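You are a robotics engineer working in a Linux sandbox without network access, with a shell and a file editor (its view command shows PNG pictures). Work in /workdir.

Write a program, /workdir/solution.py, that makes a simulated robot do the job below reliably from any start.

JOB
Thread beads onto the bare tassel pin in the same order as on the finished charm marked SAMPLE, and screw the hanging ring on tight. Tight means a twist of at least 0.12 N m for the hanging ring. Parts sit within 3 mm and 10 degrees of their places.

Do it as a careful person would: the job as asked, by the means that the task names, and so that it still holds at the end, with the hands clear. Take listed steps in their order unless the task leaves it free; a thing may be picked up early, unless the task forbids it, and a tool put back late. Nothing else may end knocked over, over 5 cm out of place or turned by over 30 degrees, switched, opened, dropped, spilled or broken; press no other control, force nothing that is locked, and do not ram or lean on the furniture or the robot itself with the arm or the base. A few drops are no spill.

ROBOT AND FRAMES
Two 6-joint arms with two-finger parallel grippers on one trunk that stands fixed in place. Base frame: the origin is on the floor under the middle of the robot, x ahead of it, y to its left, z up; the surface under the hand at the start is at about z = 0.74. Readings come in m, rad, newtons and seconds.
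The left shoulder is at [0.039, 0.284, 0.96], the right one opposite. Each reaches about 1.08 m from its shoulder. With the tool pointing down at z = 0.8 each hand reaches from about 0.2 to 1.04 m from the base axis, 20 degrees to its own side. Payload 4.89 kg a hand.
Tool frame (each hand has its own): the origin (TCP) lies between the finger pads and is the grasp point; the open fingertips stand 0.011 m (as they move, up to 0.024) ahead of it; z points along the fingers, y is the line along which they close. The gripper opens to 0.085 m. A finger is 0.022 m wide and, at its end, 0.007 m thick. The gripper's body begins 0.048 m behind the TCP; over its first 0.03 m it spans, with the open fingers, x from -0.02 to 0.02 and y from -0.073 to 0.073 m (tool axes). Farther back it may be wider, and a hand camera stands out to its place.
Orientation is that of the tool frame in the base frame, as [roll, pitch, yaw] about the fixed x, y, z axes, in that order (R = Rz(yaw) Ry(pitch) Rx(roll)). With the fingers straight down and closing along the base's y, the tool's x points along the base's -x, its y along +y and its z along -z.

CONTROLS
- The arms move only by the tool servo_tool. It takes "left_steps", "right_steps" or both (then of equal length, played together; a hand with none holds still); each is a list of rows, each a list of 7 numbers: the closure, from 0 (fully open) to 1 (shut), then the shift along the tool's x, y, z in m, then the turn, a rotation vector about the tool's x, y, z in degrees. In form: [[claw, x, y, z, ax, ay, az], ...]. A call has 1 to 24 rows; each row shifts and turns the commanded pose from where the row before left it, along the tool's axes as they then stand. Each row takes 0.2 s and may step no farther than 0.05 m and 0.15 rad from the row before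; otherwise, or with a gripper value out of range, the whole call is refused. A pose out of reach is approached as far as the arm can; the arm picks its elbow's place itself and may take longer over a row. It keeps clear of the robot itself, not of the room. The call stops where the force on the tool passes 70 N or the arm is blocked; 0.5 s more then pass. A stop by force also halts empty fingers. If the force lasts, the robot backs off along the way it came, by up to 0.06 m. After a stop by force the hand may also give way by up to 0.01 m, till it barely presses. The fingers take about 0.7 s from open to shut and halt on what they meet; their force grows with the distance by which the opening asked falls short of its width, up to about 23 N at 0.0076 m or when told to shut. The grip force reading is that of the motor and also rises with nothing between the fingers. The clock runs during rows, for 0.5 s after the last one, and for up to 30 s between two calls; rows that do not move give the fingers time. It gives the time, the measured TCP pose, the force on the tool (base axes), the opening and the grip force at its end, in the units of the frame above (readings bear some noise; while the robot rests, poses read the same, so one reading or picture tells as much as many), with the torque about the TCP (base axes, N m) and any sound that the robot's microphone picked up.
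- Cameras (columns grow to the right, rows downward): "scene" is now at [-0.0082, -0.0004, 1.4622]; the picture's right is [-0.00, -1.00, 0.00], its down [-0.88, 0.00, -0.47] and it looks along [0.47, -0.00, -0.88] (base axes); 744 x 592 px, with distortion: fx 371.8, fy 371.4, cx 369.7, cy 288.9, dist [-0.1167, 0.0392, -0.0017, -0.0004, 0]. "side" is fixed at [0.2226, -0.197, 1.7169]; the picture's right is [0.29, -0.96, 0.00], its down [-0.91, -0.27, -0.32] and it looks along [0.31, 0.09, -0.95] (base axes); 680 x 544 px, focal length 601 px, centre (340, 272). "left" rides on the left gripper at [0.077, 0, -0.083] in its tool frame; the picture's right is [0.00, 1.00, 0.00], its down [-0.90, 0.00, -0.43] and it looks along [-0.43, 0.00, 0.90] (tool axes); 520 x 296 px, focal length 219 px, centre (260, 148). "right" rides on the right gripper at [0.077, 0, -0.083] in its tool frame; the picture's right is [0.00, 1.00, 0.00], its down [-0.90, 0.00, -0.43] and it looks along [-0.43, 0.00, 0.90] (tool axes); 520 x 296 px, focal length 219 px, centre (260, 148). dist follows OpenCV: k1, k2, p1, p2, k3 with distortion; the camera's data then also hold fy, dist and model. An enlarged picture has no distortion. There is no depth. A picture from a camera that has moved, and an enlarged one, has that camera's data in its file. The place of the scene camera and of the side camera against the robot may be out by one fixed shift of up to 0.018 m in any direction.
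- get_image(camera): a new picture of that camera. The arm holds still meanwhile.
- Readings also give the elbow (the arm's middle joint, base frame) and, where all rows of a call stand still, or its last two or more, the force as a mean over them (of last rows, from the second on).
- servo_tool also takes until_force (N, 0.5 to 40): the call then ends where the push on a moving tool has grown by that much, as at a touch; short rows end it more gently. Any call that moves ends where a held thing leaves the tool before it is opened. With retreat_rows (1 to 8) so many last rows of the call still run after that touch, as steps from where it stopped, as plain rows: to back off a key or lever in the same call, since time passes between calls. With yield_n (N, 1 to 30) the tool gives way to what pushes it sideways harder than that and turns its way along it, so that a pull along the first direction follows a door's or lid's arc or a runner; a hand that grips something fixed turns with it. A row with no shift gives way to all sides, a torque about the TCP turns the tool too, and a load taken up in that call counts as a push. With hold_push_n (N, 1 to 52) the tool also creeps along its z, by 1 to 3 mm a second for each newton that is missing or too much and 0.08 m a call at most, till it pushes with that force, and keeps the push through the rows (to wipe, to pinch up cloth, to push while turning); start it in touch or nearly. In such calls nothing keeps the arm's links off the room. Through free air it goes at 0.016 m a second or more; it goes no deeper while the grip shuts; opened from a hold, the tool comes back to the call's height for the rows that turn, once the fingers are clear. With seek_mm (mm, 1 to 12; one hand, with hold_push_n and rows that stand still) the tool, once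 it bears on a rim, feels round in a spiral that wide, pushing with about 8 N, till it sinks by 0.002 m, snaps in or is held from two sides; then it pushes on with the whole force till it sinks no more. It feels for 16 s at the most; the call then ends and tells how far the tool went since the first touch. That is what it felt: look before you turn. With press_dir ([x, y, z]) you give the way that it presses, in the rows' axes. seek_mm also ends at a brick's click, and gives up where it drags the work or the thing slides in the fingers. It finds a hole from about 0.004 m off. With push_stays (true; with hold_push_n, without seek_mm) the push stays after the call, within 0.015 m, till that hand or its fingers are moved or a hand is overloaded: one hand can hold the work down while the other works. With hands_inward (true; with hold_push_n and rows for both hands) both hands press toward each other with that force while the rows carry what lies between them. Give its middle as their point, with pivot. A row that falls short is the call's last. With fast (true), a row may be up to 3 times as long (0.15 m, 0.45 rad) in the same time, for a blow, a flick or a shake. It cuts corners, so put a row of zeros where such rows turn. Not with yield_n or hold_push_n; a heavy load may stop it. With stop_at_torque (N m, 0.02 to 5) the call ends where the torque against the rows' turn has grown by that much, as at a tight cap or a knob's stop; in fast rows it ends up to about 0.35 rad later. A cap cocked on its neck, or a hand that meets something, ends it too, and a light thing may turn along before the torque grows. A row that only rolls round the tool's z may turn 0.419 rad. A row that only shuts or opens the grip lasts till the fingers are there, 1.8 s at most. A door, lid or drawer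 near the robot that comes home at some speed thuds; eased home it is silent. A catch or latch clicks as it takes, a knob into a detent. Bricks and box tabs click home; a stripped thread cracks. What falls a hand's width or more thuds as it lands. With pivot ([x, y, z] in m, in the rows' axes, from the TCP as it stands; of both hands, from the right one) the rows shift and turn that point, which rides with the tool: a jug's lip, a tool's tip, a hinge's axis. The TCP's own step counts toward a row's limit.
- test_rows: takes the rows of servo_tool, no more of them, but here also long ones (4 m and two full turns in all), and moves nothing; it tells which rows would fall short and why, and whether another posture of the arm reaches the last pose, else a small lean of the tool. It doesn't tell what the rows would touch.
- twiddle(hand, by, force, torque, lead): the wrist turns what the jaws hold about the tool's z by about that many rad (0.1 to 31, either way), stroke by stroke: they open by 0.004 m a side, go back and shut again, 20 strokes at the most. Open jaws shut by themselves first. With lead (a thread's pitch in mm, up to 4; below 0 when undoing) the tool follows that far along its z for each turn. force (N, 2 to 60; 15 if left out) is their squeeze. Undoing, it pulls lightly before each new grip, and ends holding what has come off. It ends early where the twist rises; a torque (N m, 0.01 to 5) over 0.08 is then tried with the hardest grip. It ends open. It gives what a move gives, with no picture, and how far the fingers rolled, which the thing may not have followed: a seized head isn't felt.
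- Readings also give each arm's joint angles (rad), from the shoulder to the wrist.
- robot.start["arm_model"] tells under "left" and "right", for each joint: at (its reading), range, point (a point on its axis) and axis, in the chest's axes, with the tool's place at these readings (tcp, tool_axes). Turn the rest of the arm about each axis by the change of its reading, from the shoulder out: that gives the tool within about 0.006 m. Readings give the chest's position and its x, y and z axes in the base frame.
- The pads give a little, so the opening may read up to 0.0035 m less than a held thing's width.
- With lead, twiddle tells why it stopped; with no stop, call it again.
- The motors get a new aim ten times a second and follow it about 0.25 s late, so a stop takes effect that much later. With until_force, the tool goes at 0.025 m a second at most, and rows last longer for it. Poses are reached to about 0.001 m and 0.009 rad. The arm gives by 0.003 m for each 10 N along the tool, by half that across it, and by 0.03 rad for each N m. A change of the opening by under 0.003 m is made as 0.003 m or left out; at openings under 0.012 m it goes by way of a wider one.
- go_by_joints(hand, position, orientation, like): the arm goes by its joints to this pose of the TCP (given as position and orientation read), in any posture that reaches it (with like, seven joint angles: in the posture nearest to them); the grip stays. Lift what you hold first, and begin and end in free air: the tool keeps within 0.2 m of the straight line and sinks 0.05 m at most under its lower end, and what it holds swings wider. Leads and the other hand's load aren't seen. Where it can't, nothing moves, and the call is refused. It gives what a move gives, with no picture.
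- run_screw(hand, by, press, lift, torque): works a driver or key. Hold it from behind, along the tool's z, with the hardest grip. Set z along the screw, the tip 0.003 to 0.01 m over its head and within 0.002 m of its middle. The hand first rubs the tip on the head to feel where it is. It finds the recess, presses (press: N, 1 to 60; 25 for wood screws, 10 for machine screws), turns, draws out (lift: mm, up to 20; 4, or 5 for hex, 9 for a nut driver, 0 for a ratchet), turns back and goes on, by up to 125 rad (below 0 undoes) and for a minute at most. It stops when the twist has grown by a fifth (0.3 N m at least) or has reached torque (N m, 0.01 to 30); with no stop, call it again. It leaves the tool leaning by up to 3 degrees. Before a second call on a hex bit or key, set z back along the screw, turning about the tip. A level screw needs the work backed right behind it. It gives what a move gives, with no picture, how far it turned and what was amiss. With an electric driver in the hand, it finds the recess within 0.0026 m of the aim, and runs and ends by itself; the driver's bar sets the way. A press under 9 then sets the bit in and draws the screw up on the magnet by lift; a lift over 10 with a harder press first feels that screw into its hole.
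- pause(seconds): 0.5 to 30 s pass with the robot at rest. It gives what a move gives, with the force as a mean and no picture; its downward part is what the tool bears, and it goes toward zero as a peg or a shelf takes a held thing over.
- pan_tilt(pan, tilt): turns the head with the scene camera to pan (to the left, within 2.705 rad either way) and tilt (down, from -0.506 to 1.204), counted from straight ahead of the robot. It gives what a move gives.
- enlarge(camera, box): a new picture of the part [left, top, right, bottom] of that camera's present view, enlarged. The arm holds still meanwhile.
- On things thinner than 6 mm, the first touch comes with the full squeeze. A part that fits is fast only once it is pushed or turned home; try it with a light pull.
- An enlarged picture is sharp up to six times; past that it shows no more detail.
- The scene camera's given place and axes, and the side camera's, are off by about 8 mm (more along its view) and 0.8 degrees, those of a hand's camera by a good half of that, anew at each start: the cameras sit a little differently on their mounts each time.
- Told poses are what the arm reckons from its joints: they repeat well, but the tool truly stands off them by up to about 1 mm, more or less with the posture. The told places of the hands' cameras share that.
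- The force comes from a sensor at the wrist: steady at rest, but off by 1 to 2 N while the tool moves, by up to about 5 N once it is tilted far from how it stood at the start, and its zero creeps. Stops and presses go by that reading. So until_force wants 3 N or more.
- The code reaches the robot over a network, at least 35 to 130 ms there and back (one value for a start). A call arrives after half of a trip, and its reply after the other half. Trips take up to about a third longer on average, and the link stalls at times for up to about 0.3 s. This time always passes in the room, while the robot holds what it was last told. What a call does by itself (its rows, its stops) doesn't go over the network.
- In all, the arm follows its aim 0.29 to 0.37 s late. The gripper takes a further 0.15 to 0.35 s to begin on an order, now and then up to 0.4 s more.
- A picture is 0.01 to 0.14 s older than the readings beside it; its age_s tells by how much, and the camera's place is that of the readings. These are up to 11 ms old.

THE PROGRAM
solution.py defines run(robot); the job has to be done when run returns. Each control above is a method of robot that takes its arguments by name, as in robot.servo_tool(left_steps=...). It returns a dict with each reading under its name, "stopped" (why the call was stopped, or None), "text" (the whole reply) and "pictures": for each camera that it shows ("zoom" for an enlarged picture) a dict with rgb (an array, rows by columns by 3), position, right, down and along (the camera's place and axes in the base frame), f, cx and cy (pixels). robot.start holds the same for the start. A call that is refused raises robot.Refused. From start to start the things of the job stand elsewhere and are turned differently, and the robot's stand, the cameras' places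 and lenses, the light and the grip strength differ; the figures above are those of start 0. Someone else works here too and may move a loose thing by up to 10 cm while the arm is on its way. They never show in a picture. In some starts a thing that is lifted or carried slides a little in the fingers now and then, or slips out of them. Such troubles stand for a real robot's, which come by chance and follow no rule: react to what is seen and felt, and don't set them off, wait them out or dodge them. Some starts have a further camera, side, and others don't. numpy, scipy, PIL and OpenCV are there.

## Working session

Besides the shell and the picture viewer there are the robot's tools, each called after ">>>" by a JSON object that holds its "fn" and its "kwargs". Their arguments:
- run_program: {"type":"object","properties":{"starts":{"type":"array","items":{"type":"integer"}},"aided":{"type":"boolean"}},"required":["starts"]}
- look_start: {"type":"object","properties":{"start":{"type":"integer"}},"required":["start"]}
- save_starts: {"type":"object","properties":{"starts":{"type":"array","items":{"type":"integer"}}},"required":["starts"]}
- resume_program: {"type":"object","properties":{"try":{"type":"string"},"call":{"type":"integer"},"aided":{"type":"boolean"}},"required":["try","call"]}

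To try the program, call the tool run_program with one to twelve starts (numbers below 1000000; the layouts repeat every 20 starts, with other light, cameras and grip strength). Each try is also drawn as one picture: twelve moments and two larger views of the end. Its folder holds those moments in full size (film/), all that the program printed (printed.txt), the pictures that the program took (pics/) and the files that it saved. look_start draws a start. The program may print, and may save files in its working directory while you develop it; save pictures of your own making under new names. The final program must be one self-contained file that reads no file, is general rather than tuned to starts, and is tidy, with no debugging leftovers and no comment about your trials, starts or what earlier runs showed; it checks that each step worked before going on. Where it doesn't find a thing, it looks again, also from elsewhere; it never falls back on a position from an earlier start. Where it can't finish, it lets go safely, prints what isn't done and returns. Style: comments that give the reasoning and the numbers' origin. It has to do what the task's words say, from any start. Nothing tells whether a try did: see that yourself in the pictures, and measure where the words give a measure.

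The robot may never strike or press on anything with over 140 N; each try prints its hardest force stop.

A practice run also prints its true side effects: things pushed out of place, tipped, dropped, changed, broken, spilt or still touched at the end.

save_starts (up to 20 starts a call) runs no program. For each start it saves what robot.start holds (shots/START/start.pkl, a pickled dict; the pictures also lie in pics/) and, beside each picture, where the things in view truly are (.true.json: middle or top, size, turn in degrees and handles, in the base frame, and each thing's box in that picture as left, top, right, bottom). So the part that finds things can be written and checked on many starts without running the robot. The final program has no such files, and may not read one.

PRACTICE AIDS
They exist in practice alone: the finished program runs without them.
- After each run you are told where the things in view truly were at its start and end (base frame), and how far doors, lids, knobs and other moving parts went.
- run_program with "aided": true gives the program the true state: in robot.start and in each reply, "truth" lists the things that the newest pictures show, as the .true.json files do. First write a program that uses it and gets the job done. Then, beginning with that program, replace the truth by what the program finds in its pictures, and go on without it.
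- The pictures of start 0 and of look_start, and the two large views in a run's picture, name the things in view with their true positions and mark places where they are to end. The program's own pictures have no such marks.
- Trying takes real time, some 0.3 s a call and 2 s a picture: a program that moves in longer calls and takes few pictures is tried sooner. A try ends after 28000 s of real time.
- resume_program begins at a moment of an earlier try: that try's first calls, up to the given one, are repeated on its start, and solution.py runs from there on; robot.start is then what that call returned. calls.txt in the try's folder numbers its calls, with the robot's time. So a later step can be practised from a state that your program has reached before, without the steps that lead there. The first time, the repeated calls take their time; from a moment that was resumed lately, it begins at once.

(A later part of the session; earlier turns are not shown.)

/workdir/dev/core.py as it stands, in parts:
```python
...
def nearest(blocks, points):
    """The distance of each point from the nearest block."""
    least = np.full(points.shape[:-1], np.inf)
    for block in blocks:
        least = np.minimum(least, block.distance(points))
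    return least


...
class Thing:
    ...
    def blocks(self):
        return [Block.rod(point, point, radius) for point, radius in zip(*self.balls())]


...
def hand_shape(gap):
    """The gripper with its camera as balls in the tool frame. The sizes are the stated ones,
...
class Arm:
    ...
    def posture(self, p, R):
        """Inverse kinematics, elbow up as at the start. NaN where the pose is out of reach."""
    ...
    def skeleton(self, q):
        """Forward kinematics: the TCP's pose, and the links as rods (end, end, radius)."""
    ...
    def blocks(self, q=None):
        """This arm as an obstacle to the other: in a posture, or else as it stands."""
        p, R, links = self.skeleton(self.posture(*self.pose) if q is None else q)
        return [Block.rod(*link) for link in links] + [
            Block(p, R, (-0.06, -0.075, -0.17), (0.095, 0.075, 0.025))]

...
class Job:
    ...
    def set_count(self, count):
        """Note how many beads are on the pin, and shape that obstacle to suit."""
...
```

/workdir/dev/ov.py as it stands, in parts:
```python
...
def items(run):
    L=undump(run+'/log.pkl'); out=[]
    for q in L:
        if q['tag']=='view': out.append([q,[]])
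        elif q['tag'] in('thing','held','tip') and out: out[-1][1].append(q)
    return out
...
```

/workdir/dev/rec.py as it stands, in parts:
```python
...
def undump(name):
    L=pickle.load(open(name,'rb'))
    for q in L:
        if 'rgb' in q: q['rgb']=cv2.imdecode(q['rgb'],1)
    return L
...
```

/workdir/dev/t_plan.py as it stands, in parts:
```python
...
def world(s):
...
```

>>> {"fn": "run_program", "kwargs": {"starts": [105,106,109,110,111,113,114,115,116,117,119,104], "aided": true}}

```text
start 105: the program ran to its end; ended at 519 s after 340 calls; force stops 0; side effects: none; picture: runs/020_start105/film.png
truly, at the start (base frame, m): gold spacer bead middle [0.515, -0.056, 0.744], turned -137.0 degrees; red barrel bead middle [0.699, -0.245, 0.749], turned -111.0 degrees; long amber bead middle [0.661, -0.02, 0.755], turned -19.0 degrees; black disc bead middle [0.503, -0.252, 0.75], turned -115.0 degrees; rose quartz bead middle [0.598, -0.248, 0.756], turned 35.0 degrees; white disc bead middle [0.416, -0.072, 0.744], turned -111.0 degrees; green jade bead middle [0.558, 0.155, 0.747], turned -130.0 degrees; gold spacer bead middle [0.521, 0.053, 0.744], turned -41.0 degrees; hanging ring middle [0.552, -0.228, 0.763], turned -51.0 degrees; finished charm middle [0.648, 0.11, 0.885], turned -90.0 degrees; tassel pin middle [0.588, -0.06, 0.871], turned -90.0 degrees; purple amethyst bead middle [0.53, -0.329, 0.756], turned 94.0 degrees; blue barrel bead middle [0.464, -0.27, 0.755], turned 94.0 degrees; bead board middle [0.528, -0.268, 0.743], turned -86.0 degrees; paper clip box middle [0.528, 0.34, 0.76], turned -86.0 degrees; rubber band tin middle [0.623, 0.34, 0.761], turned -93.0 degrees
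truly, at the end (base frame, m): gold spacer bead middle [0.588, -0.06, 0.965], turned -162.0 degrees; red barrel bead middle [0.588, -0.06, 0.87], turned -104.0 degrees; long amber bead middle [0.587, -0.06, 0.894], turned -40.0 degrees; black disc bead middle [0.588, -0.06, 0.913], turned -88.0 degrees; rose quartz bead middle [0.587, -0.06, 0.928], turned 46.0 degrees; white disc bead middle [0.588, -0.06, 0.942], turned -122.0 degrees; green jade bead middle [0.588, -0.06, 0.954], turned -156.0 degrees; gold spacer bead middle [0.588, -0.061, 0.856], turned -44.0 degrees; hanging ring middle [0.588, -0.06, 0.987], turned -74.0 degrees
The sample, from the bottom: gold spacer, red barrel, long amber, black disc, rose quartz, white disc, green jade, gold spacer
Trying again: the left arm was stopped: stopped in row 6 (left hand): the held thing left the tool; the commanded pose is now the measured one.
The ring took 4.1 turns, and a twist of 0.22 N m.
Done.
calls 340 pics 101 real 582 sim 519

start 106: the program ran to its end; ended at 482 s after 345 calls; force stops 0; side effects: none; picture: runs/020_start106/film.png
truly, at the start (base frame, m): gold spacer bead middle [0.299, -0.209, 0.744], turned -152.0 degrees; red barrel bead middle [0.621, -0.038, 0.749], turned 161.0 degrees; long amber bead middle [0.527, -0.425, 0.755], turned 88.0 degrees; black disc bead middle [0.585, -0.302, 0.744], turned -118.0 degrees; rose quartz bead middle [0.302, -0.104, 0.75], turned -165.0 degrees; white disc bead middle [0.412, -0.066, 0.744], turned 166.0 degrees; green jade bead middle [0.648, -0.091, 0.747], turned -80.0 degrees; gold spacer bead middle [0.394, 0.008, 0.744], turned 82.0 degrees; hanging ring middle [0.412, -0.386, 0.757], turned 172.0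 degrees; finished charm middle [0.548, 0.11, 0.885], turned -90.0 degrees; tassel pin middle [0.488, -0.06, 0.871], turned -90.0 degrees; purple amethyst bead middle [0.446, -0.315, 0.756], turned 90.0 degrees; blue barrel bead middle [0.384, -0.252, 0.755], turned 90.0 degrees; bead board middle [0.448, -0.255, 0.743], turned -90.0 degrees
truly, at the end (base frame, m): gold spacer bead middle [0.488, -0.059, 0.856], turned -131.0 degrees; red barrel bead middle [0.488, -0.059, 0.87], turned -144.0 degrees; long amber bead middle [0.488, -0.059, 0.894], turned 121.0 degrees; black disc bead middle [0.487, -0.06, 0.913], turned -106.0 degrees; rose quartz bead middle [0.488, -0.06, 0.928], turned 175.0 degrees; white disc bead middle [0.488, -0.06, 0.942], turned 153.0 degrees; green jade bead middle [0.488, -0.06, 0.954], turned -74.0 degrees; gold spacer bead middle [0.488, -0.06, 0.965], turned 98.0 degrees; hanging ring middle [0.488, -0.06, 0.987], turned -177.0 degrees
The sample, from the bottom: gold spacer, red barrel, long amber, black disc, rose quartz, white disc, green jade, gold spacer
Trying again: the fingers got no proper hold of the gold spacer.
Trying again: the gold spacer was not seen where it had been.
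The ring took 4.1 turns, and a twist of 0.22 N m.
Done.
calls 345 pics 103 real 594 sim 482

start 109: the program ran to its end; ended at 472 s after 320 calls; force stops 0; side effects: none; picture: runs/020_start109/film.png
truly, at the start (base frame, m): gold spacer bead middle [0.45, 0.015, 0.744], turned -100.0 degrees; red barrel bead middle [0.704, -0.145, 0.749], turned 101.0 degrees; long amber bead middle [0.519, -0.4, 0.755], turned -173.0 degrees; black disc bead middle [0.688, 0.002, 0.744], turned -2.0 degrees; rose quartz bead middle [0.675, -0.088, 0.75], turned 36.0 degrees; white disc bead middle [0.551, 0.056, 0.744], turned -87.0 degrees; green jade bead middle [0.393, -0.211, 0.747], turned 121.0 degrees; gold spacer bead middle [0.521, -0.019, 0.744], turned 17.0 degrees; hanging ring middle [0.725, -0.322, 0.757], turned 100.0 degrees; finished charm middle [0.648, 0.11, 0.885], turned -90.0 degrees; tassel pin middle [0.588, -0.06, 0.871], turned -90.0 degrees; purple amethyst bead middle [0.546, -0.315, 0.756], turned 90.0 degrees; blue barrel bead middle [0.484, -0.252, 0.755], turned 90.0 degrees; bead board middle [0.548, -0.255, 0.743], turned -90.0 degrees
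truly, at the end (base frame, m): gold spacer bead middle [0.588, -0.06, 0.856], turned -107.0 degrees; red barrel bead middle [0.588, -0.06, 0.87], turned 70.0 degrees; long amber bead middle [0.588, -0.059, 0.894], turned -80.0 degrees; black disc bead middle [0.588, -0.06, 0.913], turned -24.0 degrees; rose quartz bead middle [0.588, -0.059, 0.928], turned 28.0 degrees; white disc bead middle [0.588, -0.059, 0.942], turned -111.0 degrees; green jade bead middle [0.588, -0.059, 0.954], turned 128.0 degrees; gold spacer bead middle [0.588, -0.06, 0.965], turned 11.0 degrees; hanging ring middle [0.588, -0.06, 0.987], turned 87.0 degrees
The sample, from the bottom: gold spacer, red barrel, long amber, black disc, rose quartz, white disc, green jade, gold spacer
Trying again: the red barrel was not seen where it had been.
The ring took 4.1 turns, and a twist of 0.20 N m.
Done.
calls 320 pics 101 real 563 sim 472

start 110: the program ran to its end; ended at 512 s after 345 calls; force stops 0; side effects: none; picture: runs/020_start110/film.png
truly, at the start (base frame, m): gold spacer bead middle [0.509, -0.424, 0.744], turned -59.0 degrees; red barrel bead middle [0.674, -0.253, 0.75], turned 70.0 degrees; long amber bead middle [0.45, -0.108, 0.755], turned 112.0 degrees; black disc bead middle [0.447, 0.064, 0.744], turned 61.0 degrees; rose quartz bead middle [0.74, -0.332, 0.75], turned 27.0 degrees; white disc bead middle [0.399, -0.208, 0.744], turned -38.0 degrees; green jade bead middle [0.577, 0.089, 0.747], turned -42.0 degrees; gold spacer bead middle [0.696, -0.099, 0.744], turned -164.0 degrees; hanging ring middle [0.666, -0.008, 0.757], turned 79.0 degrees; finished charm middle [0.648, 0.11, 0.885], turned -90.0 degrees; blue barrel bead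 middle [0.495, -0.26, 0.755], turned 90.0 degrees; purple amethyst bead middle [0.557, -0.324, 0.756], turned 90.0 degrees; tassel pin middle [0.588, -0.06, 0.871], turned -90.0 degrees; bead board middle [0.559, -0.263, 0.743], turned -90.0 degrees; paper clip box middle [0.528, 0.34, 0.76], turned -86.0 degrees; rubber band tin middle [0.623, 0.34, 0.761], turned -93.0 degrees
truly, at the end (base frame, m): gold spacer bead middle [0.587, -0.06, 0.965], turned 15.0 degrees; red barrel bead middle [0.588, -0.06, 0.87], turned -55.0 degrees; long amber bead middle [0.588, -0.06, 0.894], turned 110.0 degrees; black disc bead middle [0.589, -0.06, 0.913], turned 42.0 degrees; rose quartz bead middle [0.588, -0.061, 0.928], turned 55.0 degrees; white disc bead middle [0.588, -0.06, 0.942], turned -33.0 degrees; green jade bead middle [0.588, -0.06, 0.954], turned 34.0 degrees; gold spacer bead middle [0.588, -0.06, 0.856], turned -164.0 degrees; hanging ring middle [0.588, -0.06, 0.987], turned 14.0 degrees
The sample, from the bottom: gold spacer, red barrel, long amber, black disc, rose quartz, white disc, green jade, gold spacer
Trying again: the fingers touched something before the green jade.
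Trying again: the right arm was stopped: stopped in row 4 (right hand): the held thing left the tool; the commanded pose is now the measured one.
The ring took 4.1 turns, and a twist of 0.22 N m.
Done.
calls 345 pics 105 real 576 sim 512

start 111: the program ran to its end; ended at 431 s after 308 calls; force stops 0; side effects: none; picture: runs/020_start111/film.png
truly, at the start (base frame, m): gold spacer bead middle [0.406, -0.051, 0.744], turned -75.0 degrees; red barrel bead middle [0.566, -0.178, 0.755], turned 161.0 degrees; long amber bead middle [0.507, -0.434, 0.755], turned 112.0 degrees; black disc bead middle [0.646, -0.12, 0.744], turned -40.0 degrees; rose quartz bead middle [0.391, -0.443, 0.75], turned 166.0 degrees; white disc bead middle [0.627, -0.055, 0.744], turned -154.0 degrees; green jade bead middle [0.439, 0.002, 0.747], turned -115.0 degrees; gold spacer bead middle [0.43, 0.164, 0.744], turned 95.0 degrees; hanging ring middle [0.555, -0.244, 0.763], turned 158.0 degrees; finished charm middle [0.598, 0.11, 0.885], turned -90.0 degrees; tassel pin middle [0.538, -0.06, 0.871], turned -90.0 degrees; purple amethyst bead middle [0.496, -0.316, 0.756], turned 90.0 degrees; blue barrel bead middle [0.434, -0.252, 0.755], turned 90.0 degrees; bead board middle [0.498, -0.255, 0.743], turned -90.0 degrees
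truly, at the end (base frame, m): gold spacer bead middle [0.538, -0.06, 0.965], turned -104.0 degrees; red barrel bead middle [0.537, -0.06, 0.87], turned 153.0 degrees; long amber bead middle [0.538, -0.059, 0.894], turned -163.0 degrees; black disc bead middle [0.537, -0.06, 0.913], turned -28.0 degrees; rose quartz bead middle [0.538, -0.06, 0.928], turned -76.0 degrees; white disc bead middle [0.538, -0.06, 0.942], turned -146.0 degrees; green jade bead middle [0.538, -0.06, 0.954], turned -141.0 degrees; gold spacer bead middle [0.538, -0.06, 0.856], turned 70.0 degrees; hanging ring middle [0.538, -0.06, 0.987], turned 131.0 degrees
The sample, from the bottom: gold spacer, red barrel, long amber, black disc, rose quartz, white disc, green jade, gold spacer
The ring took 4.1 turns, and a twist of 0.20 N m.
Done.
calls 308 pics 91 real 518 sim 430

start 113: the program ran to its end; ended at 497 s after 342 calls; force stops 0; side effects: none; picture: runs/020_start113/film.png
truly, at the start (base frame, m): gold spacer bead middle [0.512, -0.448, 0.744], turned 81.0 degrees; red barrel bead middle [0.323, -0.199, 0.755], turned -78.0 degrees; long amber bead middle [0.507, -0.408, 0.755], turned -91.0 degrees; black disc bead middle [0.383, -0.052, 0.744], turned -16.0 degrees; rose quartz bead middle [0.574, -0.051, 0.75], turned -106.0 degrees; white disc bead middle [0.555, -0.238, 0.744], turned -137.0 degrees; green jade bead middle [0.274, -0.081, 0.747], turned 133.0 degrees; gold spacer bead middle [0.399, 0.118, 0.744], turned 180.0 degrees; hanging ring middle [0.608, -0.142, 0.757], turned 160.0 degrees; finished charm middle [0.548, 0.11, 0.885], turned -90.0 degrees; tassel pin middle [0.488, -0.06, 0.871], turned -90.0 degrees; purple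 amethyst bead middle [0.419, -0.316, 0.756], turned 92.0 degrees; blue barrel bead middle [0.354, -0.255, 0.755], turned 92.0 degrees; bead board middle [0.418, -0.255, 0.743], turned -88.0 degrees
truly, at the end (base frame, m): gold spacer bead middle [0.487, -0.06, 0.965], turned 157.0 degrees; red barrel bead middle [0.488, -0.059, 0.87], turned -74.0 degrees; long amber bead middle [0.488, -0.06, 0.894], turned -7.0 degrees; black disc bead middle [0.487, -0.06, 0.913], turned -26.0 degrees; rose quartz bead middle [0.488, -0.06, 0.928], turned -107.0 degrees; white disc bead middle [0.487, -0.06, 0.942], turned -150.0 degrees; green jade bead middle [0.487, -0.06, 0.954], turned 129.0 degrees; gold spacer bead middle [0.488, -0.06, 0.856], turned -164.0 degrees; hanging ring middle [0.488, -0.06, 0.987], turned 122.0 degrees
The sample, from the bottom: gold spacer, red barrel, long amber, black disc, rose quartz, white disc, green jade, gold spacer
The ring took 4.1 turns, and a twist of 0.20 N m.
Done.
calls 342 pics 105 real 601 sim 496

start 114: the program ran to its end; ended at 440 s after 311 calls; force stops 0; side effects: none; picture: runs/020_start114/film.png
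truly, at the start (base frame, m): gold spacer bead middle [0.493, -0.171, 0.744], turned -2.0 degrees; red barrel bead middle [0.736, -0.16, 0.749], turned 108.0 degrees; long amber bead middle [0.494, -0.415, 0.755], turned 9.0 degrees; black disc bead middle [0.726, -0.367, 0.75], turned 44.0 degrees; rose quartz bead middle [0.626, -0.245, 0.756], turned 14.0 degrees; white disc bead middle [0.533, -0.109, 0.744], turned 139.0 degrees; green jade bead middle [0.608, 0.106, 0.747], turned -22.0 degrees; gold spacer bead middle [0.589, -0.004, 0.744], turned -42.0 degrees; hanging ring middle [0.597, -0.144, 0.757], turned 44.0 degrees; finished charm middle [0.748, 0.06, 0.885], turned -90.0 degrees; tassel pin middle [0.688, -0.11, 0.871], turned -90.0 degrees; staple box middle [0.533, 0.29, 0.759], turned -95.0 degrees; paper clip box middle [0.628, 0.29, 0.76], turned -86.0 degrees; purple amethyst bead middle [0.67, -0.358, 0.756], turned 95.0 degrees; blue barrel bead middle [0.603, -0.301, 0.755], turned 95.0 degrees; rubber band tin middle [0.723, 0.29, 0.761], turned -93.0 degrees
truly, at the end (base frame, m): gold spacer bead middle [0.687, -0.11, 0.965], turned -25.0 degrees; red barrel bead middle [0.689, -0.11, 0.87], turned 113.0 degrees; long amber bead middle [0.688, -0.11, 0.894], turned 19.0 degrees; black disc bead middle [0.688, -0.11, 0.913], turned 63.0 degrees; rose quartz bead middle [0.688, -0.11, 0.928], turned -1.0 degrees; white disc bead middle [0.688, -0.11, 0.942], turned 117.0 degrees; green jade bead middle [0.688, -0.11, 0.954], turned -53.0 degrees; gold spacer bead middle [0.688, -0.11, 0.856], turned -62.0 degrees; hanging ring middle [0.688, -0.11, 0.987], turned 0.0 degrees
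The sample, from the bottom: gold spacer, red barrel, long amber, black disc, rose quartz, white disc, green jade, gold spacer
The ring took 4.1 turns, and a twist of 0.21 N m.
Done.
calls 311 pics 94 real 545 sim 440

start 115: the program ran to its end; ended at 483 s after 332 calls; force stops 0; side effects: none; picture: runs/020_start115/film.png
truly, at the start (base frame, m): gold spacer bead middle [0.406, -0.252, 0.744], turned -133.0 degrees; red barrel bead middle [0.703, 0.015, 0.749], turned 120.0 degrees; long amber bead middle [0.665, -0.386, 0.755], turned -108.0 degrees; black disc bead middle [0.563, 0.056, 0.744], turned -25.0 degrees; rose quartz bead middle [0.513, -0.079, 0.75], turned -63.0 degrees; white disc bead middle [0.771, -0.226, 0.744], turned -162.0 degrees; green jade bead middle [0.676, -0.042, 0.747], turned 147.0 degrees; gold spacer bead middle [0.501, -0.019, 0.744], turned -62.0 degrees; hanging ring middle [0.418, -0.363, 0.757], turned -112.0 degrees; finished charm middle [0.648, 0.11, 0.885], turned -90.0 degrees; tassel pin middle [0.588, -0.06, 0.871], turned -90.0 degrees; blue barrel bead middle [0.484, -0.252, 0.755], turned 90.0 degrees; purple amethyst bead middle [0.546, -0.315, 0.756], turned 90.0 degrees; bead board middle [0.548, -0.255, 0.743], turned -90.0 degrees; paper clip box middle [0.528, 0.34, 0.76], turned -86.0 degrees; rubber band tin middle [0.623, 0.34, 0.761], turned -93.0 degrees
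truly, at the end (base frame, m): gold spacer bead middle [0.589, -0.06, 0.965], turned 107.0 degrees; red barrel bead middle [0.588, -0.06, 0.87], turned 141.0 degrees; long amber bead middle [0.588, -0.059, 0.894], turned -80.0 degrees; black disc bead middle [0.589, -0.06, 0.913], turned -41.0 degrees; rose quartz bead middle [0.588, -0.06, 0.928], turned -71.0 degrees; white disc bead middle [0.588, -0.06, 0.942], turned -149.0 degrees; green jade bead middle [0.588, -0.06, 0.954], turned 154.0 degrees; gold spacer bead middle [0.588, -0.06, 0.856], turned -61.0 degrees; hanging ring middle [0.588, -0.06, 0.987], turned -119.0 degrees
The sample, from the bottom: gold spacer, red barrel, long amber, black disc, rose quartz, white disc, green jade, gold spacer
Trying again: the right arm was stopped: stopped in row 11 (right hand): the held thing left the tool; the commanded pose is now the measured one.
The ring took 4.1 turns, and a twist of 0.20 N m.
Done.
calls 332 pics 98 real 556 sim 483

start 116: the program ran to its end; ended at 454 s after 317 calls; force stops 0; side effects: none; picture: runs/020_start116/film.png
truly, at the start (base frame, m): gold spacer bead middle [0.466, -0.104, 0.744], turned -93.0 degrees; red barrel bead middle [0.624, -0.136, 0.749], turned -52.0 degrees; long amber bead middle [0.658, -0.058, 0.755], turned -76.0 degrees; black disc bead middle [0.354, -0.175, 0.744], turned -69.0 degrees; rose quartz bead middle [0.384, -0.111, 0.75], turned -148.0 degrees; white disc bead middle [0.629, -0.005, 0.744], turned -116.0 degrees; green jade bead middle [0.466, 0.103, 0.747], turned 91.0 degrees; gold spacer bead middle [0.429, -0.055, 0.744], turned 55.0 degrees; hanging ring middle [0.428, 0.211, 0.757], turned -149.0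 degrees; finished charm middle [0.598, 0.11, 0.885], turned -90.0 degrees; rubber band tin middle [0.573, 0.34, 0.761], turned -93.0 degrees; memo block middle [0.573, 0.475, 0.762], turned -88.0 degrees; paper clip box middle [0.478, 0.34, 0.76], turned -86.0 degrees; purple amethyst bead middle [0.496, -0.315, 0.756], turned 90.0 degrees; mini stapler middle [0.478, 0.47, 0.763], turned -96.0 degrees; bead board middle [0.498, -0.255, 0.743], turned -90.0 degrees
truly, at the end (base frame, m): gold spacer bead middle [0.538, -0.059, 0.965], turned -90.0 degrees; red barrel bead middle [0.537, -0.06, 0.87], turned -65.0 degrees; long amber bead middle [0.538, -0.06, 0.894], turned -70.0 degrees; black disc bead middle [0.538, -0.06, 0.913], turned -72.0 degrees; rose quartz bead middle [0.538, -0.059, 0.928], turned -134.0 degrees; white disc bead middle [0.538, -0.059, 0.942], turned -140.0 degrees; green jade bead middle [0.538, -0.059, 0.954], turned 52.0 degrees; gold spacer bead middle [0.538, -0.06, 0.856], turned 46.0 degrees; hanging ring middle [0.538, -0.06, 0.987], turned 123.0 degrees
The sample, from the bottom: gold spacer, red barrel, long amber, black disc, rose quartz, white disc, green jade, gold spacer
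Trying again: the red barrel was not seen where it had been.
The ring took 4.1 turns, and a twist of 0.22 N m.
Done.
calls 317 pics 98 real 579 sim 454

start 117: the program ran to its end; ended at 458 s after 313 calls; force stops 0; side effects: none; picture: runs/020_start117/film.png
truly, at the start (base frame, m): gold spacer bead middle [0.545, 0.002, 0.744], turned 8.0 degrees; red barrel bead middle [0.462, -0.435, 0.749], turned -115.0 degrees; long amber bead middle [0.563, -0.468, 0.755], turned 71.0 degrees; black disc bead middle [0.588, -0.007, 0.744], turned -154.0 degrees; rose quartz bead middle [0.795, -0.216, 0.75], turned -41.0 degrees; white disc bead middle [0.528, -0.152, 0.744], turned 35.0 degrees; green jade bead middle [0.5, 0.026, 0.747], turned -87.0 degrees; gold spacer bead middle [0.497, -0.102, 0.744], turned -59.0 degrees; hanging ring middle [0.714, -0.079, 0.757], turned 155.0 degrees; purple amethyst bead middle [0.596, -0.366, 0.756], turned 90.0 degrees; blue barrel bead middle [0.534, -0.302, 0.755], turned 90.0 degrees; bead board middle [0.598, -0.305, 0.743], turned -90.0 degrees; finished charm middle [0.698, 0.06, 0.885], turned -90.0 degrees; tassel pin middle [0.638, -0.11, 0.871], turned -90.0 degrees; staple box middle [0.483, 0.29, 0.759], turned -95.0 degrees
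truly, at the end (base frame, m): gold spacer bead middle [0.638, -0.11, 0.856], turned -10.0 degrees; red barrel bead middle [0.638, -0.109, 0.87], turned -72.0 degrees; long amber bead middle [0.638, -0.11, 0.894], turned 170.0 degrees; black disc bead middle [0.638, -0.11, 0.913], turned -167.0 degrees; rose quartz bead middle [0.638, -0.109, 0.928], turned -44.0 degrees; white disc bead middle [0.638, -0.11, 0.942], turned 21.0 degrees; green jade bead middle [0.638, -0.11, 0.954], turned -137.0 degrees; gold spacer bead middle [0.638, -0.11, 0.965], turned -74.0 degrees; hanging ring middle [0.638, -0.11, 0.987], turned 142.0 degrees
The sample, from the bottom: gold spacer, red barrel, long amber, black disc, rose quartz, white disc, green jade, gold spacer
The ring took 4.1 turns, and a twist of 0.21 N m.
Done.
calls 313 pics 93 real 571 sim 458

start 119: the program ran to its end; ended at 467 s after 342 calls; force stops 0; side effects: none; picture: runs/020_start119/film.png
truly, at the start (base frame, m): gold spacer bead middle [0.678, -0.405, 0.744], turned -98.0 degrees; red barrel bead middle [0.836, -0.197, 0.749], turned -175.0 degrees; long amber bead middle [0.559, 0.086, 0.755], turned 148.0 degrees; black disc bead middle [0.668, 0.038, 0.744], turned 101.0 degrees; rose quartz bead middle [0.631, -0.109, 0.75], turned 123.0 degrees; white disc bead middle [0.554, -0.299, 0.75], turned 18.0 degrees; green jade bead middle [0.796, -0.062, 0.747], turned -4.0 degrees; gold spacer bead middle [0.578, -0.053, 0.744], turned -68.0 degrees; hanging ring middle [0.625, 0.02, 0.757], turned -36.0 degrees; finished charm middle [0.748, 0.11, 0.885], turned -90.0 degrees; purple amethyst bead middle [0.635, -0.319, 0.756], turned 88.0 degrees; tassel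 pin middle [0.688, -0.06, 0.871], turned -90.0 degrees; blue barrel bead middle [0.575, -0.254, 0.755], turned 88.0 degrees; bead board middle [0.639, -0.259, 0.743], turned -92.0 degrees; staple box middle [0.533, 0.34, 0.759], turned -95.0 degrees; paper clip box middle [0.628, 0.34, 0.76], turned -86.0 degrees
truly, at the end (base frame, m): gold spacer bead middle [0.688, -0.06, 0.965], turned -43.0 degrees; red barrel bead middle [0.688, -0.06, 0.87], turned -146.0 degrees; long amber bead middle [0.687, -0.06, 0.894], turned 134.0 degrees; black disc bead middle [0.688, -0.059, 0.913], turned 94.0 degrees; rose quartz bead middle [0.688, -0.06, 0.928], turned 118.0 degrees; white disc bead middle [0.688, -0.06, 0.942], turned 38.0 degrees; green jade bead middle [0.688, -0.059, 0.954], turned 10.0 degrees; gold spacer bead middle [0.688, -0.06, 0.856], turned -115.0 degrees; hanging ring middle [0.688, -0.06, 0.987], turned -89.0 degrees
The sample, from the bottom: gold spacer, red barrel, long amber, black disc, rose quartz, white disc, green jade, gold spacer
The ring took 4.1 turns, and a twist of 0.22 N m.
Done.
calls 342 pics 92 real 612 sim 467

start 104: the program ran to its end; ended at 483 s after 343 calls; force stops 0; side effects: none; picture: runs/020_start104/film.png
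truly, at the start (base frame, m): gold spacer bead middle [0.64, -0.245, 0.75], turned 11.0 degrees; red barrel bead middle [0.525, -0.399, 0.749], turned -15.0 degrees; long amber bead middle [0.625, 0.024, 0.755], turned -156.0 degrees; black disc bead middle [0.698, -0.16, 0.748], turned 92.0 degrees; rose quartz bead middle [0.765, -0.162, 0.75], turned -173.0 degrees; white disc bead middle [0.497, -0.273, 0.748], turned -87.0 degrees; green jade bead middle [0.487, -0.008, 0.747], turned -179.0 degrees; gold spacer bead middle [0.742, -0.039, 0.744], turned -9.0 degrees; hanging ring middle [0.538, 0.113, 0.757], turned 65.0 degrees; finished charm middle [0.748, 0.11, 0.885], turned -90.0 degrees; rubber band tin middle [0.723, 0.34, 0.761], turned -93.0 degrees; paper clip box middle [0.628, 0.34, 0.76], turned -86.0 degrees; purple amethyst bead middle [0.598, -0.317, 0.756], turned 92.0 degrees; staple box middle [0.533, 0.34, 0.759], turned -95.0 degrees; mini stapler middle [0.628, 0.47, 0.763], turned -96.0 degrees; memo block middle [0.723, 0.475, 0.762], turned -88.0 degrees
truly, at the end (base frame, m): gold spacer bead middle [0.688, -0.06, 0.856], turned 7.0 degrees; red barrel bead middle [0.689, -0.06, 0.87], turned 111.0 degrees; long amber bead middle [0.689, -0.06, 0.894], turned -179.0 degrees; black disc bead middle [0.688, -0.06, 0.913], turned 97.0 degrees; rose quartz bead middle [0.688, -0.06, 0.928], turned -163.0 degrees; white disc bead middle [0.688, -0.06, 0.942], turned 166.0 degrees; green jade bead middle [0.689, -0.06, 0.954], turned -161.0 degrees; gold spacer bead middle [0.688, -0.06, 0.965], turned -28.0 degrees; hanging ring middle [0.688, -0.06, 0.987], turned -23.0 degrees
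The sample, from the bottom: gold spacer, red barrel, long amber, black disc, rose quartz, white disc, green jade, gold spacer
Trying again: the red barrel was not seen where it had been.
The ring took 4.1 turns, and a twist of 0.22 N m.
Done.
calls 343 pics 106 real 561 sim 483
```

```bash
cd /workdir; cp -r dev/parts dev/parts_020; for s in 105 110 115 106; do echo "=== $s"; grep -B7 -A9 "TROUBLE" runs/020_start$s/trace.txt | cut -c1-165; done
```

```text
=== 105
[222 t=277] identify gold spacer [515.6, -55.6, 744.5] tilt 0/0 err [0.3, -0.4, 0.4]
[222 t=277] == grip gold spacer left lean 20 way 0.94 open 12.0 [8.0, -0.0, 21.9] [-0.6, 0.7, 1.9, 0.3, 0.0, -0.1]
[222 t=277] fingers 31.0 31.2 z 810.2 F [-0.1  0.3  0.2] Tz 0.01
[226 t=286] fingers 0 17.5 z 768.0 F [-0.6 -0.4  0.1] Tz 0.05
[227 t=286] held gold spacer [7.7, 0.1, 22.4] moved [-0.4, -0.2, 0.1] turned [ 0.4  0.2 -0.1] 0.92
[227 t=286]    inspect True tilt 0/1 err [0.5, 0.2, -0.6]
[228 t=288] STOP stopped in row 6 (left hand): the held thing left the tool; the commanded pose is now the measured one
[228 t=288] TROUBLE in follow Trouble('the left arm was stopped: stopped in row 6 (left hand): the held thing left the tool; the commanded pose is now the measured o
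[228 t=288] fingers 0 0.0 z 809.1 F [ 0.  -0.1 -0.7] Tz 0.0
[229 t=289] fingers 31.0 30.7 z 809.3 F [ 0.3 -0.2 -0.9] Tz 0.0
[233 t=293] identify gold spacer [502.0, -48.0, 750.0] tilt 0/0 err [0.2, -0.2, 0.5]
[233 t=293] fingers 31.0 30.7 z 1060.6 F [-0.8 -0.1  0.7] Tz 0.01
[237 t=297] identify gold spacer [501.2, -48.2, 744.5] tilt 0/0 err [0.1, -0.1, 0.5]
[237 t=297] == grip gold spacer left lean 0 way 1.0 open 12.0 [0.0, 0.0, 21.0] [-0.6, 0.7, 1.7, 0.0, 0.0, -1.4]
[237 t=297] fingers 31.0 30.7 z 811.2 F [0.2 0.3 0.6] Tz 0.03
[241 t=305] fingers 0 18.5 z 764.7 F [-0.6 -0.1  0.4] Tz 0.01
[242 t=305] held gold spacer [0.2, -0.0, 20.2] moved [-0.1, 0.3, 0.0] turned [-0.   0.2  0.1] 0.92
=== 110
[192 t=234] fingers 35.0 35.2 z 963.8 F [ 0.3 -0.2 -0.4] Tz 0.01
[194 t=235] identify white disc [587.6, -60.9, 942.0] tilt 0/0 err [-0.6, -1.2, 0.0]
[195 t=238] fingers 31.0 31.1 z 1036.5 F [ 0.1  0.  -0.7] Tz 0.0
[200 t=245] identify green jade [576.6, 88.1, 747.0] tilt 0/0 err [0.8, -0.3, 0.1]
[200 t=245] == grip green jade right lean 60 way 0.5 open 12.0 [-6.0, -0.0, 21.0] [0.8, 1.0, 1.7, 0.9, -0.7, -2.7]
[200 t=245] fingers 31.0 31.1 z 785.1 F [-0.6  0.2 -1.3] Tz -0.02
[203 t=251] fingers 31.0 31.1 z 767.0 F [-0.5  0.6 -1.3] Tz -0.08
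[204 t=253] TROUBLE in pick_up Trouble('the fingers touched something before the green jade')
[204 t=253] fingers 31.0 31.1 z 780.7 F [ 0.   0.2 -1.7] Tz -0.05
[208 t=255] identify green jade [577.8, 88.7, 747.1] tilt 0/0 err [0.3, -0.6, 0.1]
[208 t=255] == grip green jade right lean 60 way 0.5 open 12.0 [-6.0, -0.0, 21.0] [0.8, 1.0, 1.7, 0.9, -0.7, -2.7]
[208 t=255] fingers 31.0 31.1 z 785.8 F [-0.4  0.4 -1.5] Tz -0.08
[212 t=262] fingers 0 18.9 z 762.9 F [-0.8  0.3 -1.2] Tz -0.04
[213 t=262] held green jade [-5.9, -0.0, 21.3] moved [0.1, -0.5, 0.2] turned [ 0.2 -2.5  0.3] 0.89
[213 t=262]    inspect True tilt 2/0 err [0.5, -0.1, 0.1]
[214 t=264] STOP stopped in row 4 (right hand): the held thing left the tool; the commanded pose is now the measured one
[214 t=264] TROUBLE in follow Trouble('the right arm was stopped: stopped in row 4 (right hand): the held thing left the tool; the commanded pose is now the measured
[214 t=264] fingers 0 0.0 z 775.6 F [ 0.1  0.3 -1.4] Tz -0.05
[215 t=265] fingers 31.0 30.7 z 776.1 F [ 0.   0.7 -1.4] Tz -0.1
[219 t=269] identify green jade [544.0, 192.0, 750.0] tilt 0/0 err [1.2, -0.1, 0.0]
[219 t=269] fingers 31.0 30.7 z 1084.2 F [-0.3 -0.2 -0.7] Tz 0.0
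[223 t=273] identify green jade [544.2, 192.9, 747.0] tilt 0/0 err [0.9, -0.4, 0.0]
[223 t=273] == grip green jade right lean 0 way 1.0 open 12.0 [0.0, 0.0, 18.4] [0.7, 0.9, 1.2, 0.0, 0.0, -2.4]
[223 t=273] fingers 31.0 30.7 z 809.1 F [ 0.9 -0.2 -0.1] Tz 0.01
[227 t=280] fingers 0 18.1 z 765.7 F [ 0.5 -0.6 -0.4] Tz 0.01
[228 t=280] held green jade [-0.0, 0.1, 18.7] moved [0.2, 0.0, -0.0] turned [-0.3  0.7 -0. ] 0.92
=== 115
[43 t=29] == grip gold spacer right lean 0 way 1.0 open 12.0 [0.0, 0.0, 21.0] [0.1, 0.3, 2.5, 0.0, 0.0, -1.7]
[43 t=29] fingers 31.0 30.4 z 810.8 F [1.2 0.4 0.2] Tz 0.02
[47 t=37] fingers 0 18.3 z 764.8 F [ 0.8  0.3 -0.1] Tz -0.01
[48 t=37] held gold spacer [0.6, 0.0, 20.4] moved [0.2, -0.1, -0.0] turned [ 0.1  0.2 -0. ] 0.94
[48 t=37]    inspect True tilt 0/0 err [0.2, -0.2, -0.6]
[51 t=42] STOP stopped in row 11 (right hand): the held thing left the tool; the commanded pose is now the measured one
[51 t=42] SOUND heard: thud
[51 t=42] TROUBLE in follow Trouble('the right arm was stopped: stopped in row 11 (right hand): the held thing left the tool; the commanded pose is now the measured 
[51 t=42] fingers 0 0.0 z 1027.0 F [0.4 0.3 0.1] Tz -0.01
[52 t=44] fingers 31.0 30.8 z 1026.7 F [ 0.5  0.1 -0.6] Tz -0.01
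[56 t=45] identify red barrel [704.0, 14.0, 750.0] tilt 0/0 err [1.6, -0.4, 0.0]
[57 t=45] identify rose quartz [512.0, -78.0, 750.0] tilt 0/0 err [0.9, -0.1, 0.0]
[58 t=45] identify black disc [562.0, 54.0, 750.0] tilt 0/0 err [1.7, -0.2, 0.5]
[59 t=45] identify gold spacer [546.0, -132.0, 750.0] tilt 0/0 err [1.7, -0.3, 0.5]
[60 t=45] identify gold spacer [502.0, -20.0, 750.0] tilt 0/0 err [1.1, -0.3, 0.5]
[60 t=45] fingers 31.0 30.8 z 1078.2 F [ 1.   0.4 -0.7] Tz -0.03
[64 t=52] identify gold spacer [502.1, -19.3, 744.5] tilt 0/0 err [-0.4, -0.3, 0.5]
=== 106
[223 t=254] fingers 31.0 30.8 z 1037.8 F [-0.6 -0.8 -0.5] Tz -0.02
[227 t=258] identify None [450.0, -32.0, 750.0] None
[228 t=258] identify gold spacer [395.4, 5.1, 744.5] tilt 0/0 err [0.4, -1.1, 0.4]
[228 t=258] == grip gold spacer right lean 0 way 1.0 open 12.0 [0.0, 0.0, 21.0] [0.7, 0.5, 2.0, 0.0, 0.0, -0.9]
[228 t=258] fingers 31.0 30.8 z 809.8 F [-0.9 -0.2  0.4] Tz 0.0
[232 t=266] fingers 0 0.0 z 765.4 F [0.2 0.5 0.6] Tz 0.01
[233 t=268] fingers 31.0 30.8 z 765.4 F [0.5 0.6 0.6] Tz 0.01
[234 t=269] TROUBLE in pick_up Trouble('the fingers got no proper hold of the gold spacer')
[234 t=269] fingers 31.0 30.8 z 810.0 F [ 0.  -0.8 -1.1] Tz -0.01
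[238 t=272] identify None [394.4, 6.9, 744.4] None
[239 t=272] identify gold spacer [422.0, -66.0, 750.0] tilt 0/0 err [0.2, -0.2, 0.4]
[240 t=272] identify None [394.4, 6.9, 744.4] None
[240 t=272] TROUBLE in reach_for Trouble('the gold spacer was not seen where it had been')
[240 t=272] fingers 31.0 30.8 z 810.4 F [-0.3  0.1 -0.5] Tz -0.01
[244 t=280] identify gold spacer [421.2, -67.2, 744.4] tilt 0/0 err [-0.9, -0.3, 0.2]
[244 t=280] == grip gold spacer right lean 20 way 0.94 open 12.0 [8.0, 0.0, 22.4] [0.6, 0.5, 2.3, 0.3, -0.2, 0.6]
[244 t=280] fingers 31.0 30.8 z 810.2 F [ 1.3 -0.2 -0.2] Tz 0.01
[248 t=288] fingers 0 17.5 z 767.5 F [ 2.   0.7 -0.9] Tz -0.05
[249 t=288] held gold spacer [8.7, -0.2, 21.6] moved [-0.2, 0.8, 0.1] turned [-0.2  1.2  0.1] 0.92
[249 t=288]    inspect True tilt 1/0 err [-0.7, 0.4, -0.8]
[253 t=292] tip [488.2, -59.5, 977.0] moved [-0.1, 0.3] 0.88 0
[256 t=293] held gold spacer [8.7, -0.2, 21.7] moved [0.0, -0.0, 0.1] turned [ 0.3  0.5 -0.1] 0.92
```

```bash
cd /workdir; ls runs/020_start110; sed -n '199,213p' runs/020_start110/calls.txt | cut -c1-330
```

```text
calls.txt
film
film.png
log.pkl
pics
printed.txt
solution.py
trace.txt
199 245.0 s enlarge
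200 245.3 s enlarge
201 247.1 s servo_tool
202 249.5 s servo_tool
203 251.1 s servo_tool
204 252.8 s servo_tool
205 253.8 s test_rows
206 254.8 s servo_tool
207 254.9 s enlarge
208 255.2 s enlarge
209 256.9 s servo_tool
210 259.2 s servo_tool
211 260.8 s servo_tool
212 262.2 s servo_tool
213 262.3 s enlarge
```

View /workdir/runs/020_start110/film.png

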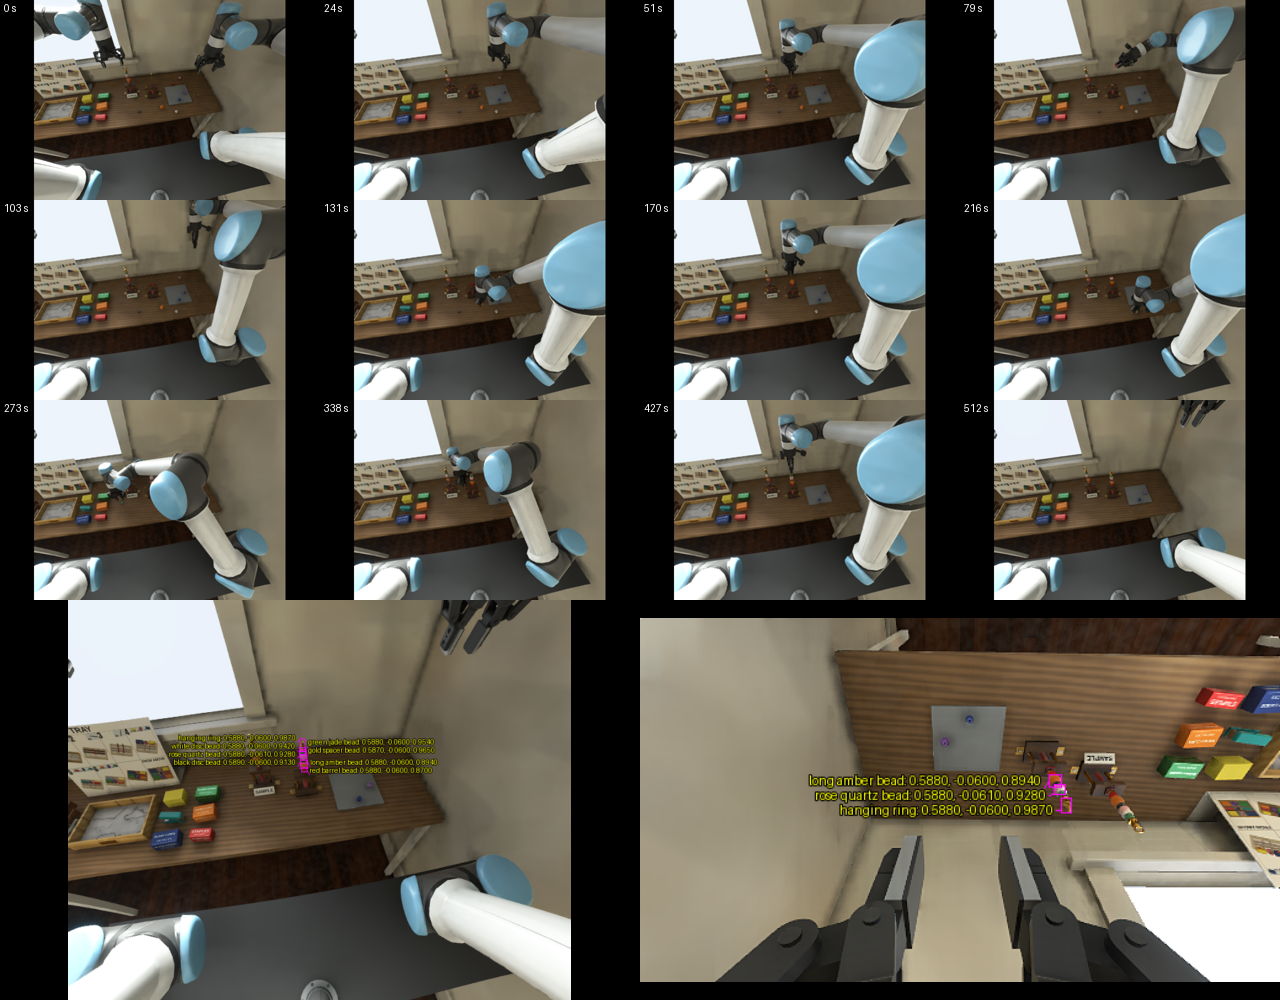

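```bash
cd /workdir; cat > /tmp/d.py <<'E'
import sys; sys.path.insert(0,'/workdir/dev')
from t_plan import *
job,T=world(10); sc=job.scene; job.set_count(6); sc.things=[]
L=undump('/workdir/runs/020_start110/log.pkl')
arm=sc.arms[1]
for n in (200,208,213):
    v=[e for e in L if e['tag']=='view' and e['n']==n][0]
    p,R=v['p'],v['R']; print(n,p,Rotation.from_matrix(R).as_euler('xyz',degrees=True))
    if n!=213: p=p+.045*R[:,2]
    q=arm.posture(p,R); print(q); _,_,links=arm.skeleton(q)
    groups=dict(ground=sc.ground,**{f'w{i}':[b] for i,b in enumerate(sc.walls)},stands=sc.stands,sample=sc.charms[:1],pin=sc.charms[1:],other=sc.arms[0].blocks(sc.PARK))
    for i,(a,b,r) in enumerate(links):
        pts=np.linspace(a,b,40); print('  link',i,a,b,{k:int((nearest(g,pts).min()-r)*1e3) for k,g in groups.items() if nearest(g,pts).min()-r<.04})
    pts,rad=hand_shape(.031); P=p+pts@R.T
    for k,g in groups.items():
        d=nearest(g,P)-rad
        if d.min()<.03: 
            i=np.argsort(d)[:1]; j=np.argmin(np.where(rad>.009,d,9)); print('  hand',k,(d[i]*1e3).round(1),pts[i]*1e3,'body',round(d[j]*1e3,1),pts[j]*1e3)
E
python /tmp/d.py
```

```text
200 [0.523  0.0878 0.7851] [179.5077 -59.9314   0.6875]
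[ 0.8171  1.0429  1.7375  0.8698 -0.6813 -2.658 ]
  link 0 [-0.0377 -0.3283  0.96  ] [ 0.2136 -0.0606  1.1741] {}
  link 1 [ 0.2136 -0.0606  1.1741] [ 0.3113 -0.1523  1.1741] {}
  link 2 [ 0.3113 -0.1523  1.1741] [ 0.4061 -0.0513  0.8074] {'ground': 24}
  link 3 [ 0.4207 -0.065   0.8074] [0.3084 0.0404 0.8074] {'ground': 24}
  link 4 [0.3084 0.0404 0.8074] [0.3525 0.0874 0.8838] {'ground': 24}
  link 5 [0.3352 0.0874 0.8938] [0.4131 0.0876 0.8487] {}
  hand ground [1.1] [[-11.     -23.      23.6587]] body 4.4 [ -43.    0. -102.]
  hand stands [4.] [[11.     15.5    23.6587]] body 36.9 [  0.     -37.5    -22.3413]
208 [0.523  0.0891 0.7858] [-179.6223  -59.8168   -0.4011]
[ 0.8187  1.041   1.735   0.8659 -0.6827 -2.6452]
  link 0 [-0.0379 -0.3285  0.96  ] [ 0.2127 -0.0606  1.1748] {}
  link 1 [ 0.2127 -0.0606  1.1748] [ 0.3106 -0.1522  1.1748] {}
  link 2 [ 0.3106 -0.1522  1.1748] [ 0.4063 -0.0499  0.8087] {'ground': 25}
  link 3 [ 0.421  -0.0636  0.8087] [0.3084 0.0417 0.8087] {'ground': 25}
  link 4 [0.3084 0.0417 0.8087] [0.3527 0.089  0.8848] {'ground': 25}
  link 5 [0.3354 0.089  0.8949] [0.4132 0.089  0.8496] {}
  hand ground [1.7] [[-11.      23.      23.6587]] body 5.3 [ -43.    0. -102.]
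  hand stands [4.1] [[ 11.     -23.      23.6587]] body 36.8 [  0.     -37.5    -22.3413]
213 [0.5621 0.0888 0.7629] [-179.9087  -59.7022    0.1719]
[ 0.8166  1.0402  1.7375  0.8669 -0.677  -2.6519]
  link 0 [-0.0377 -0.3283  0.96  ] [ 0.2133 -0.0611  1.1751] {}
  link 1 [ 0.2133 -0.0611  1.1751] [ 0.311  -0.1528  1.1751] {}
  link 2 [ 0.311  -0.1528  1.1751] [ 0.4065 -0.0511  0.8088] {'ground': 25}
  link 3 [ 0.4212 -0.0649  0.8088] [0.3088 0.0406 0.8088] {'ground': 25}
  link 4 [0.3088 0.0406 0.8088] [0.3532 0.0878 0.885 ] {'ground': 25}
  link 5 [0.3359 0.0877 0.8951] [0.4136 0.0881 0.8497] {}
  hand ground [1.4] [[-11.      23.      23.6587]] body 5.2 [ -43.    0. -102.]
  hand stands [3.9] [[11.     15.5    23.6587]] body 36.7 [  0.     -37.5    -22.3413]
```

```bash
cd /workdir; ls; wc -l dev/parts/*; cat dev/build.py
```

```text
dev
pics
runs
shots
solution.py
start0
   25 dev/parts/00_head.py
   91 dev/parts/10_geometry.py
  183 dev/parts/20_pictures.py
  105 dev/parts/25_parts.py
  277 dev/parts/30_arm.py
   30 dev/parts/40_desk.py
  242 dev/parts/45_find.py
  218 dev/parts/50_scene.py
  103 dev/parts/60_grips.py
  427 dev/parts/70_job.py
 1701 total
"""no arg: core.py only; 'trace': solution.py with the dev trace; 'final': clean solution.py"""
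import glob,sys
src=''.join(open(f).read() for f in sorted(glob.glob('/workdir/dev/parts/*.py')))
open('/workdir/dev/core.py','w').write(src)
if sys.argv[1:]==['final']: open('/workdir/solution.py','w').write(src)
if sys.argv[1:]==['trace']: open('/workdir/solution.py','w').write(src+open('/workdir/dev/trace.py').read())
```

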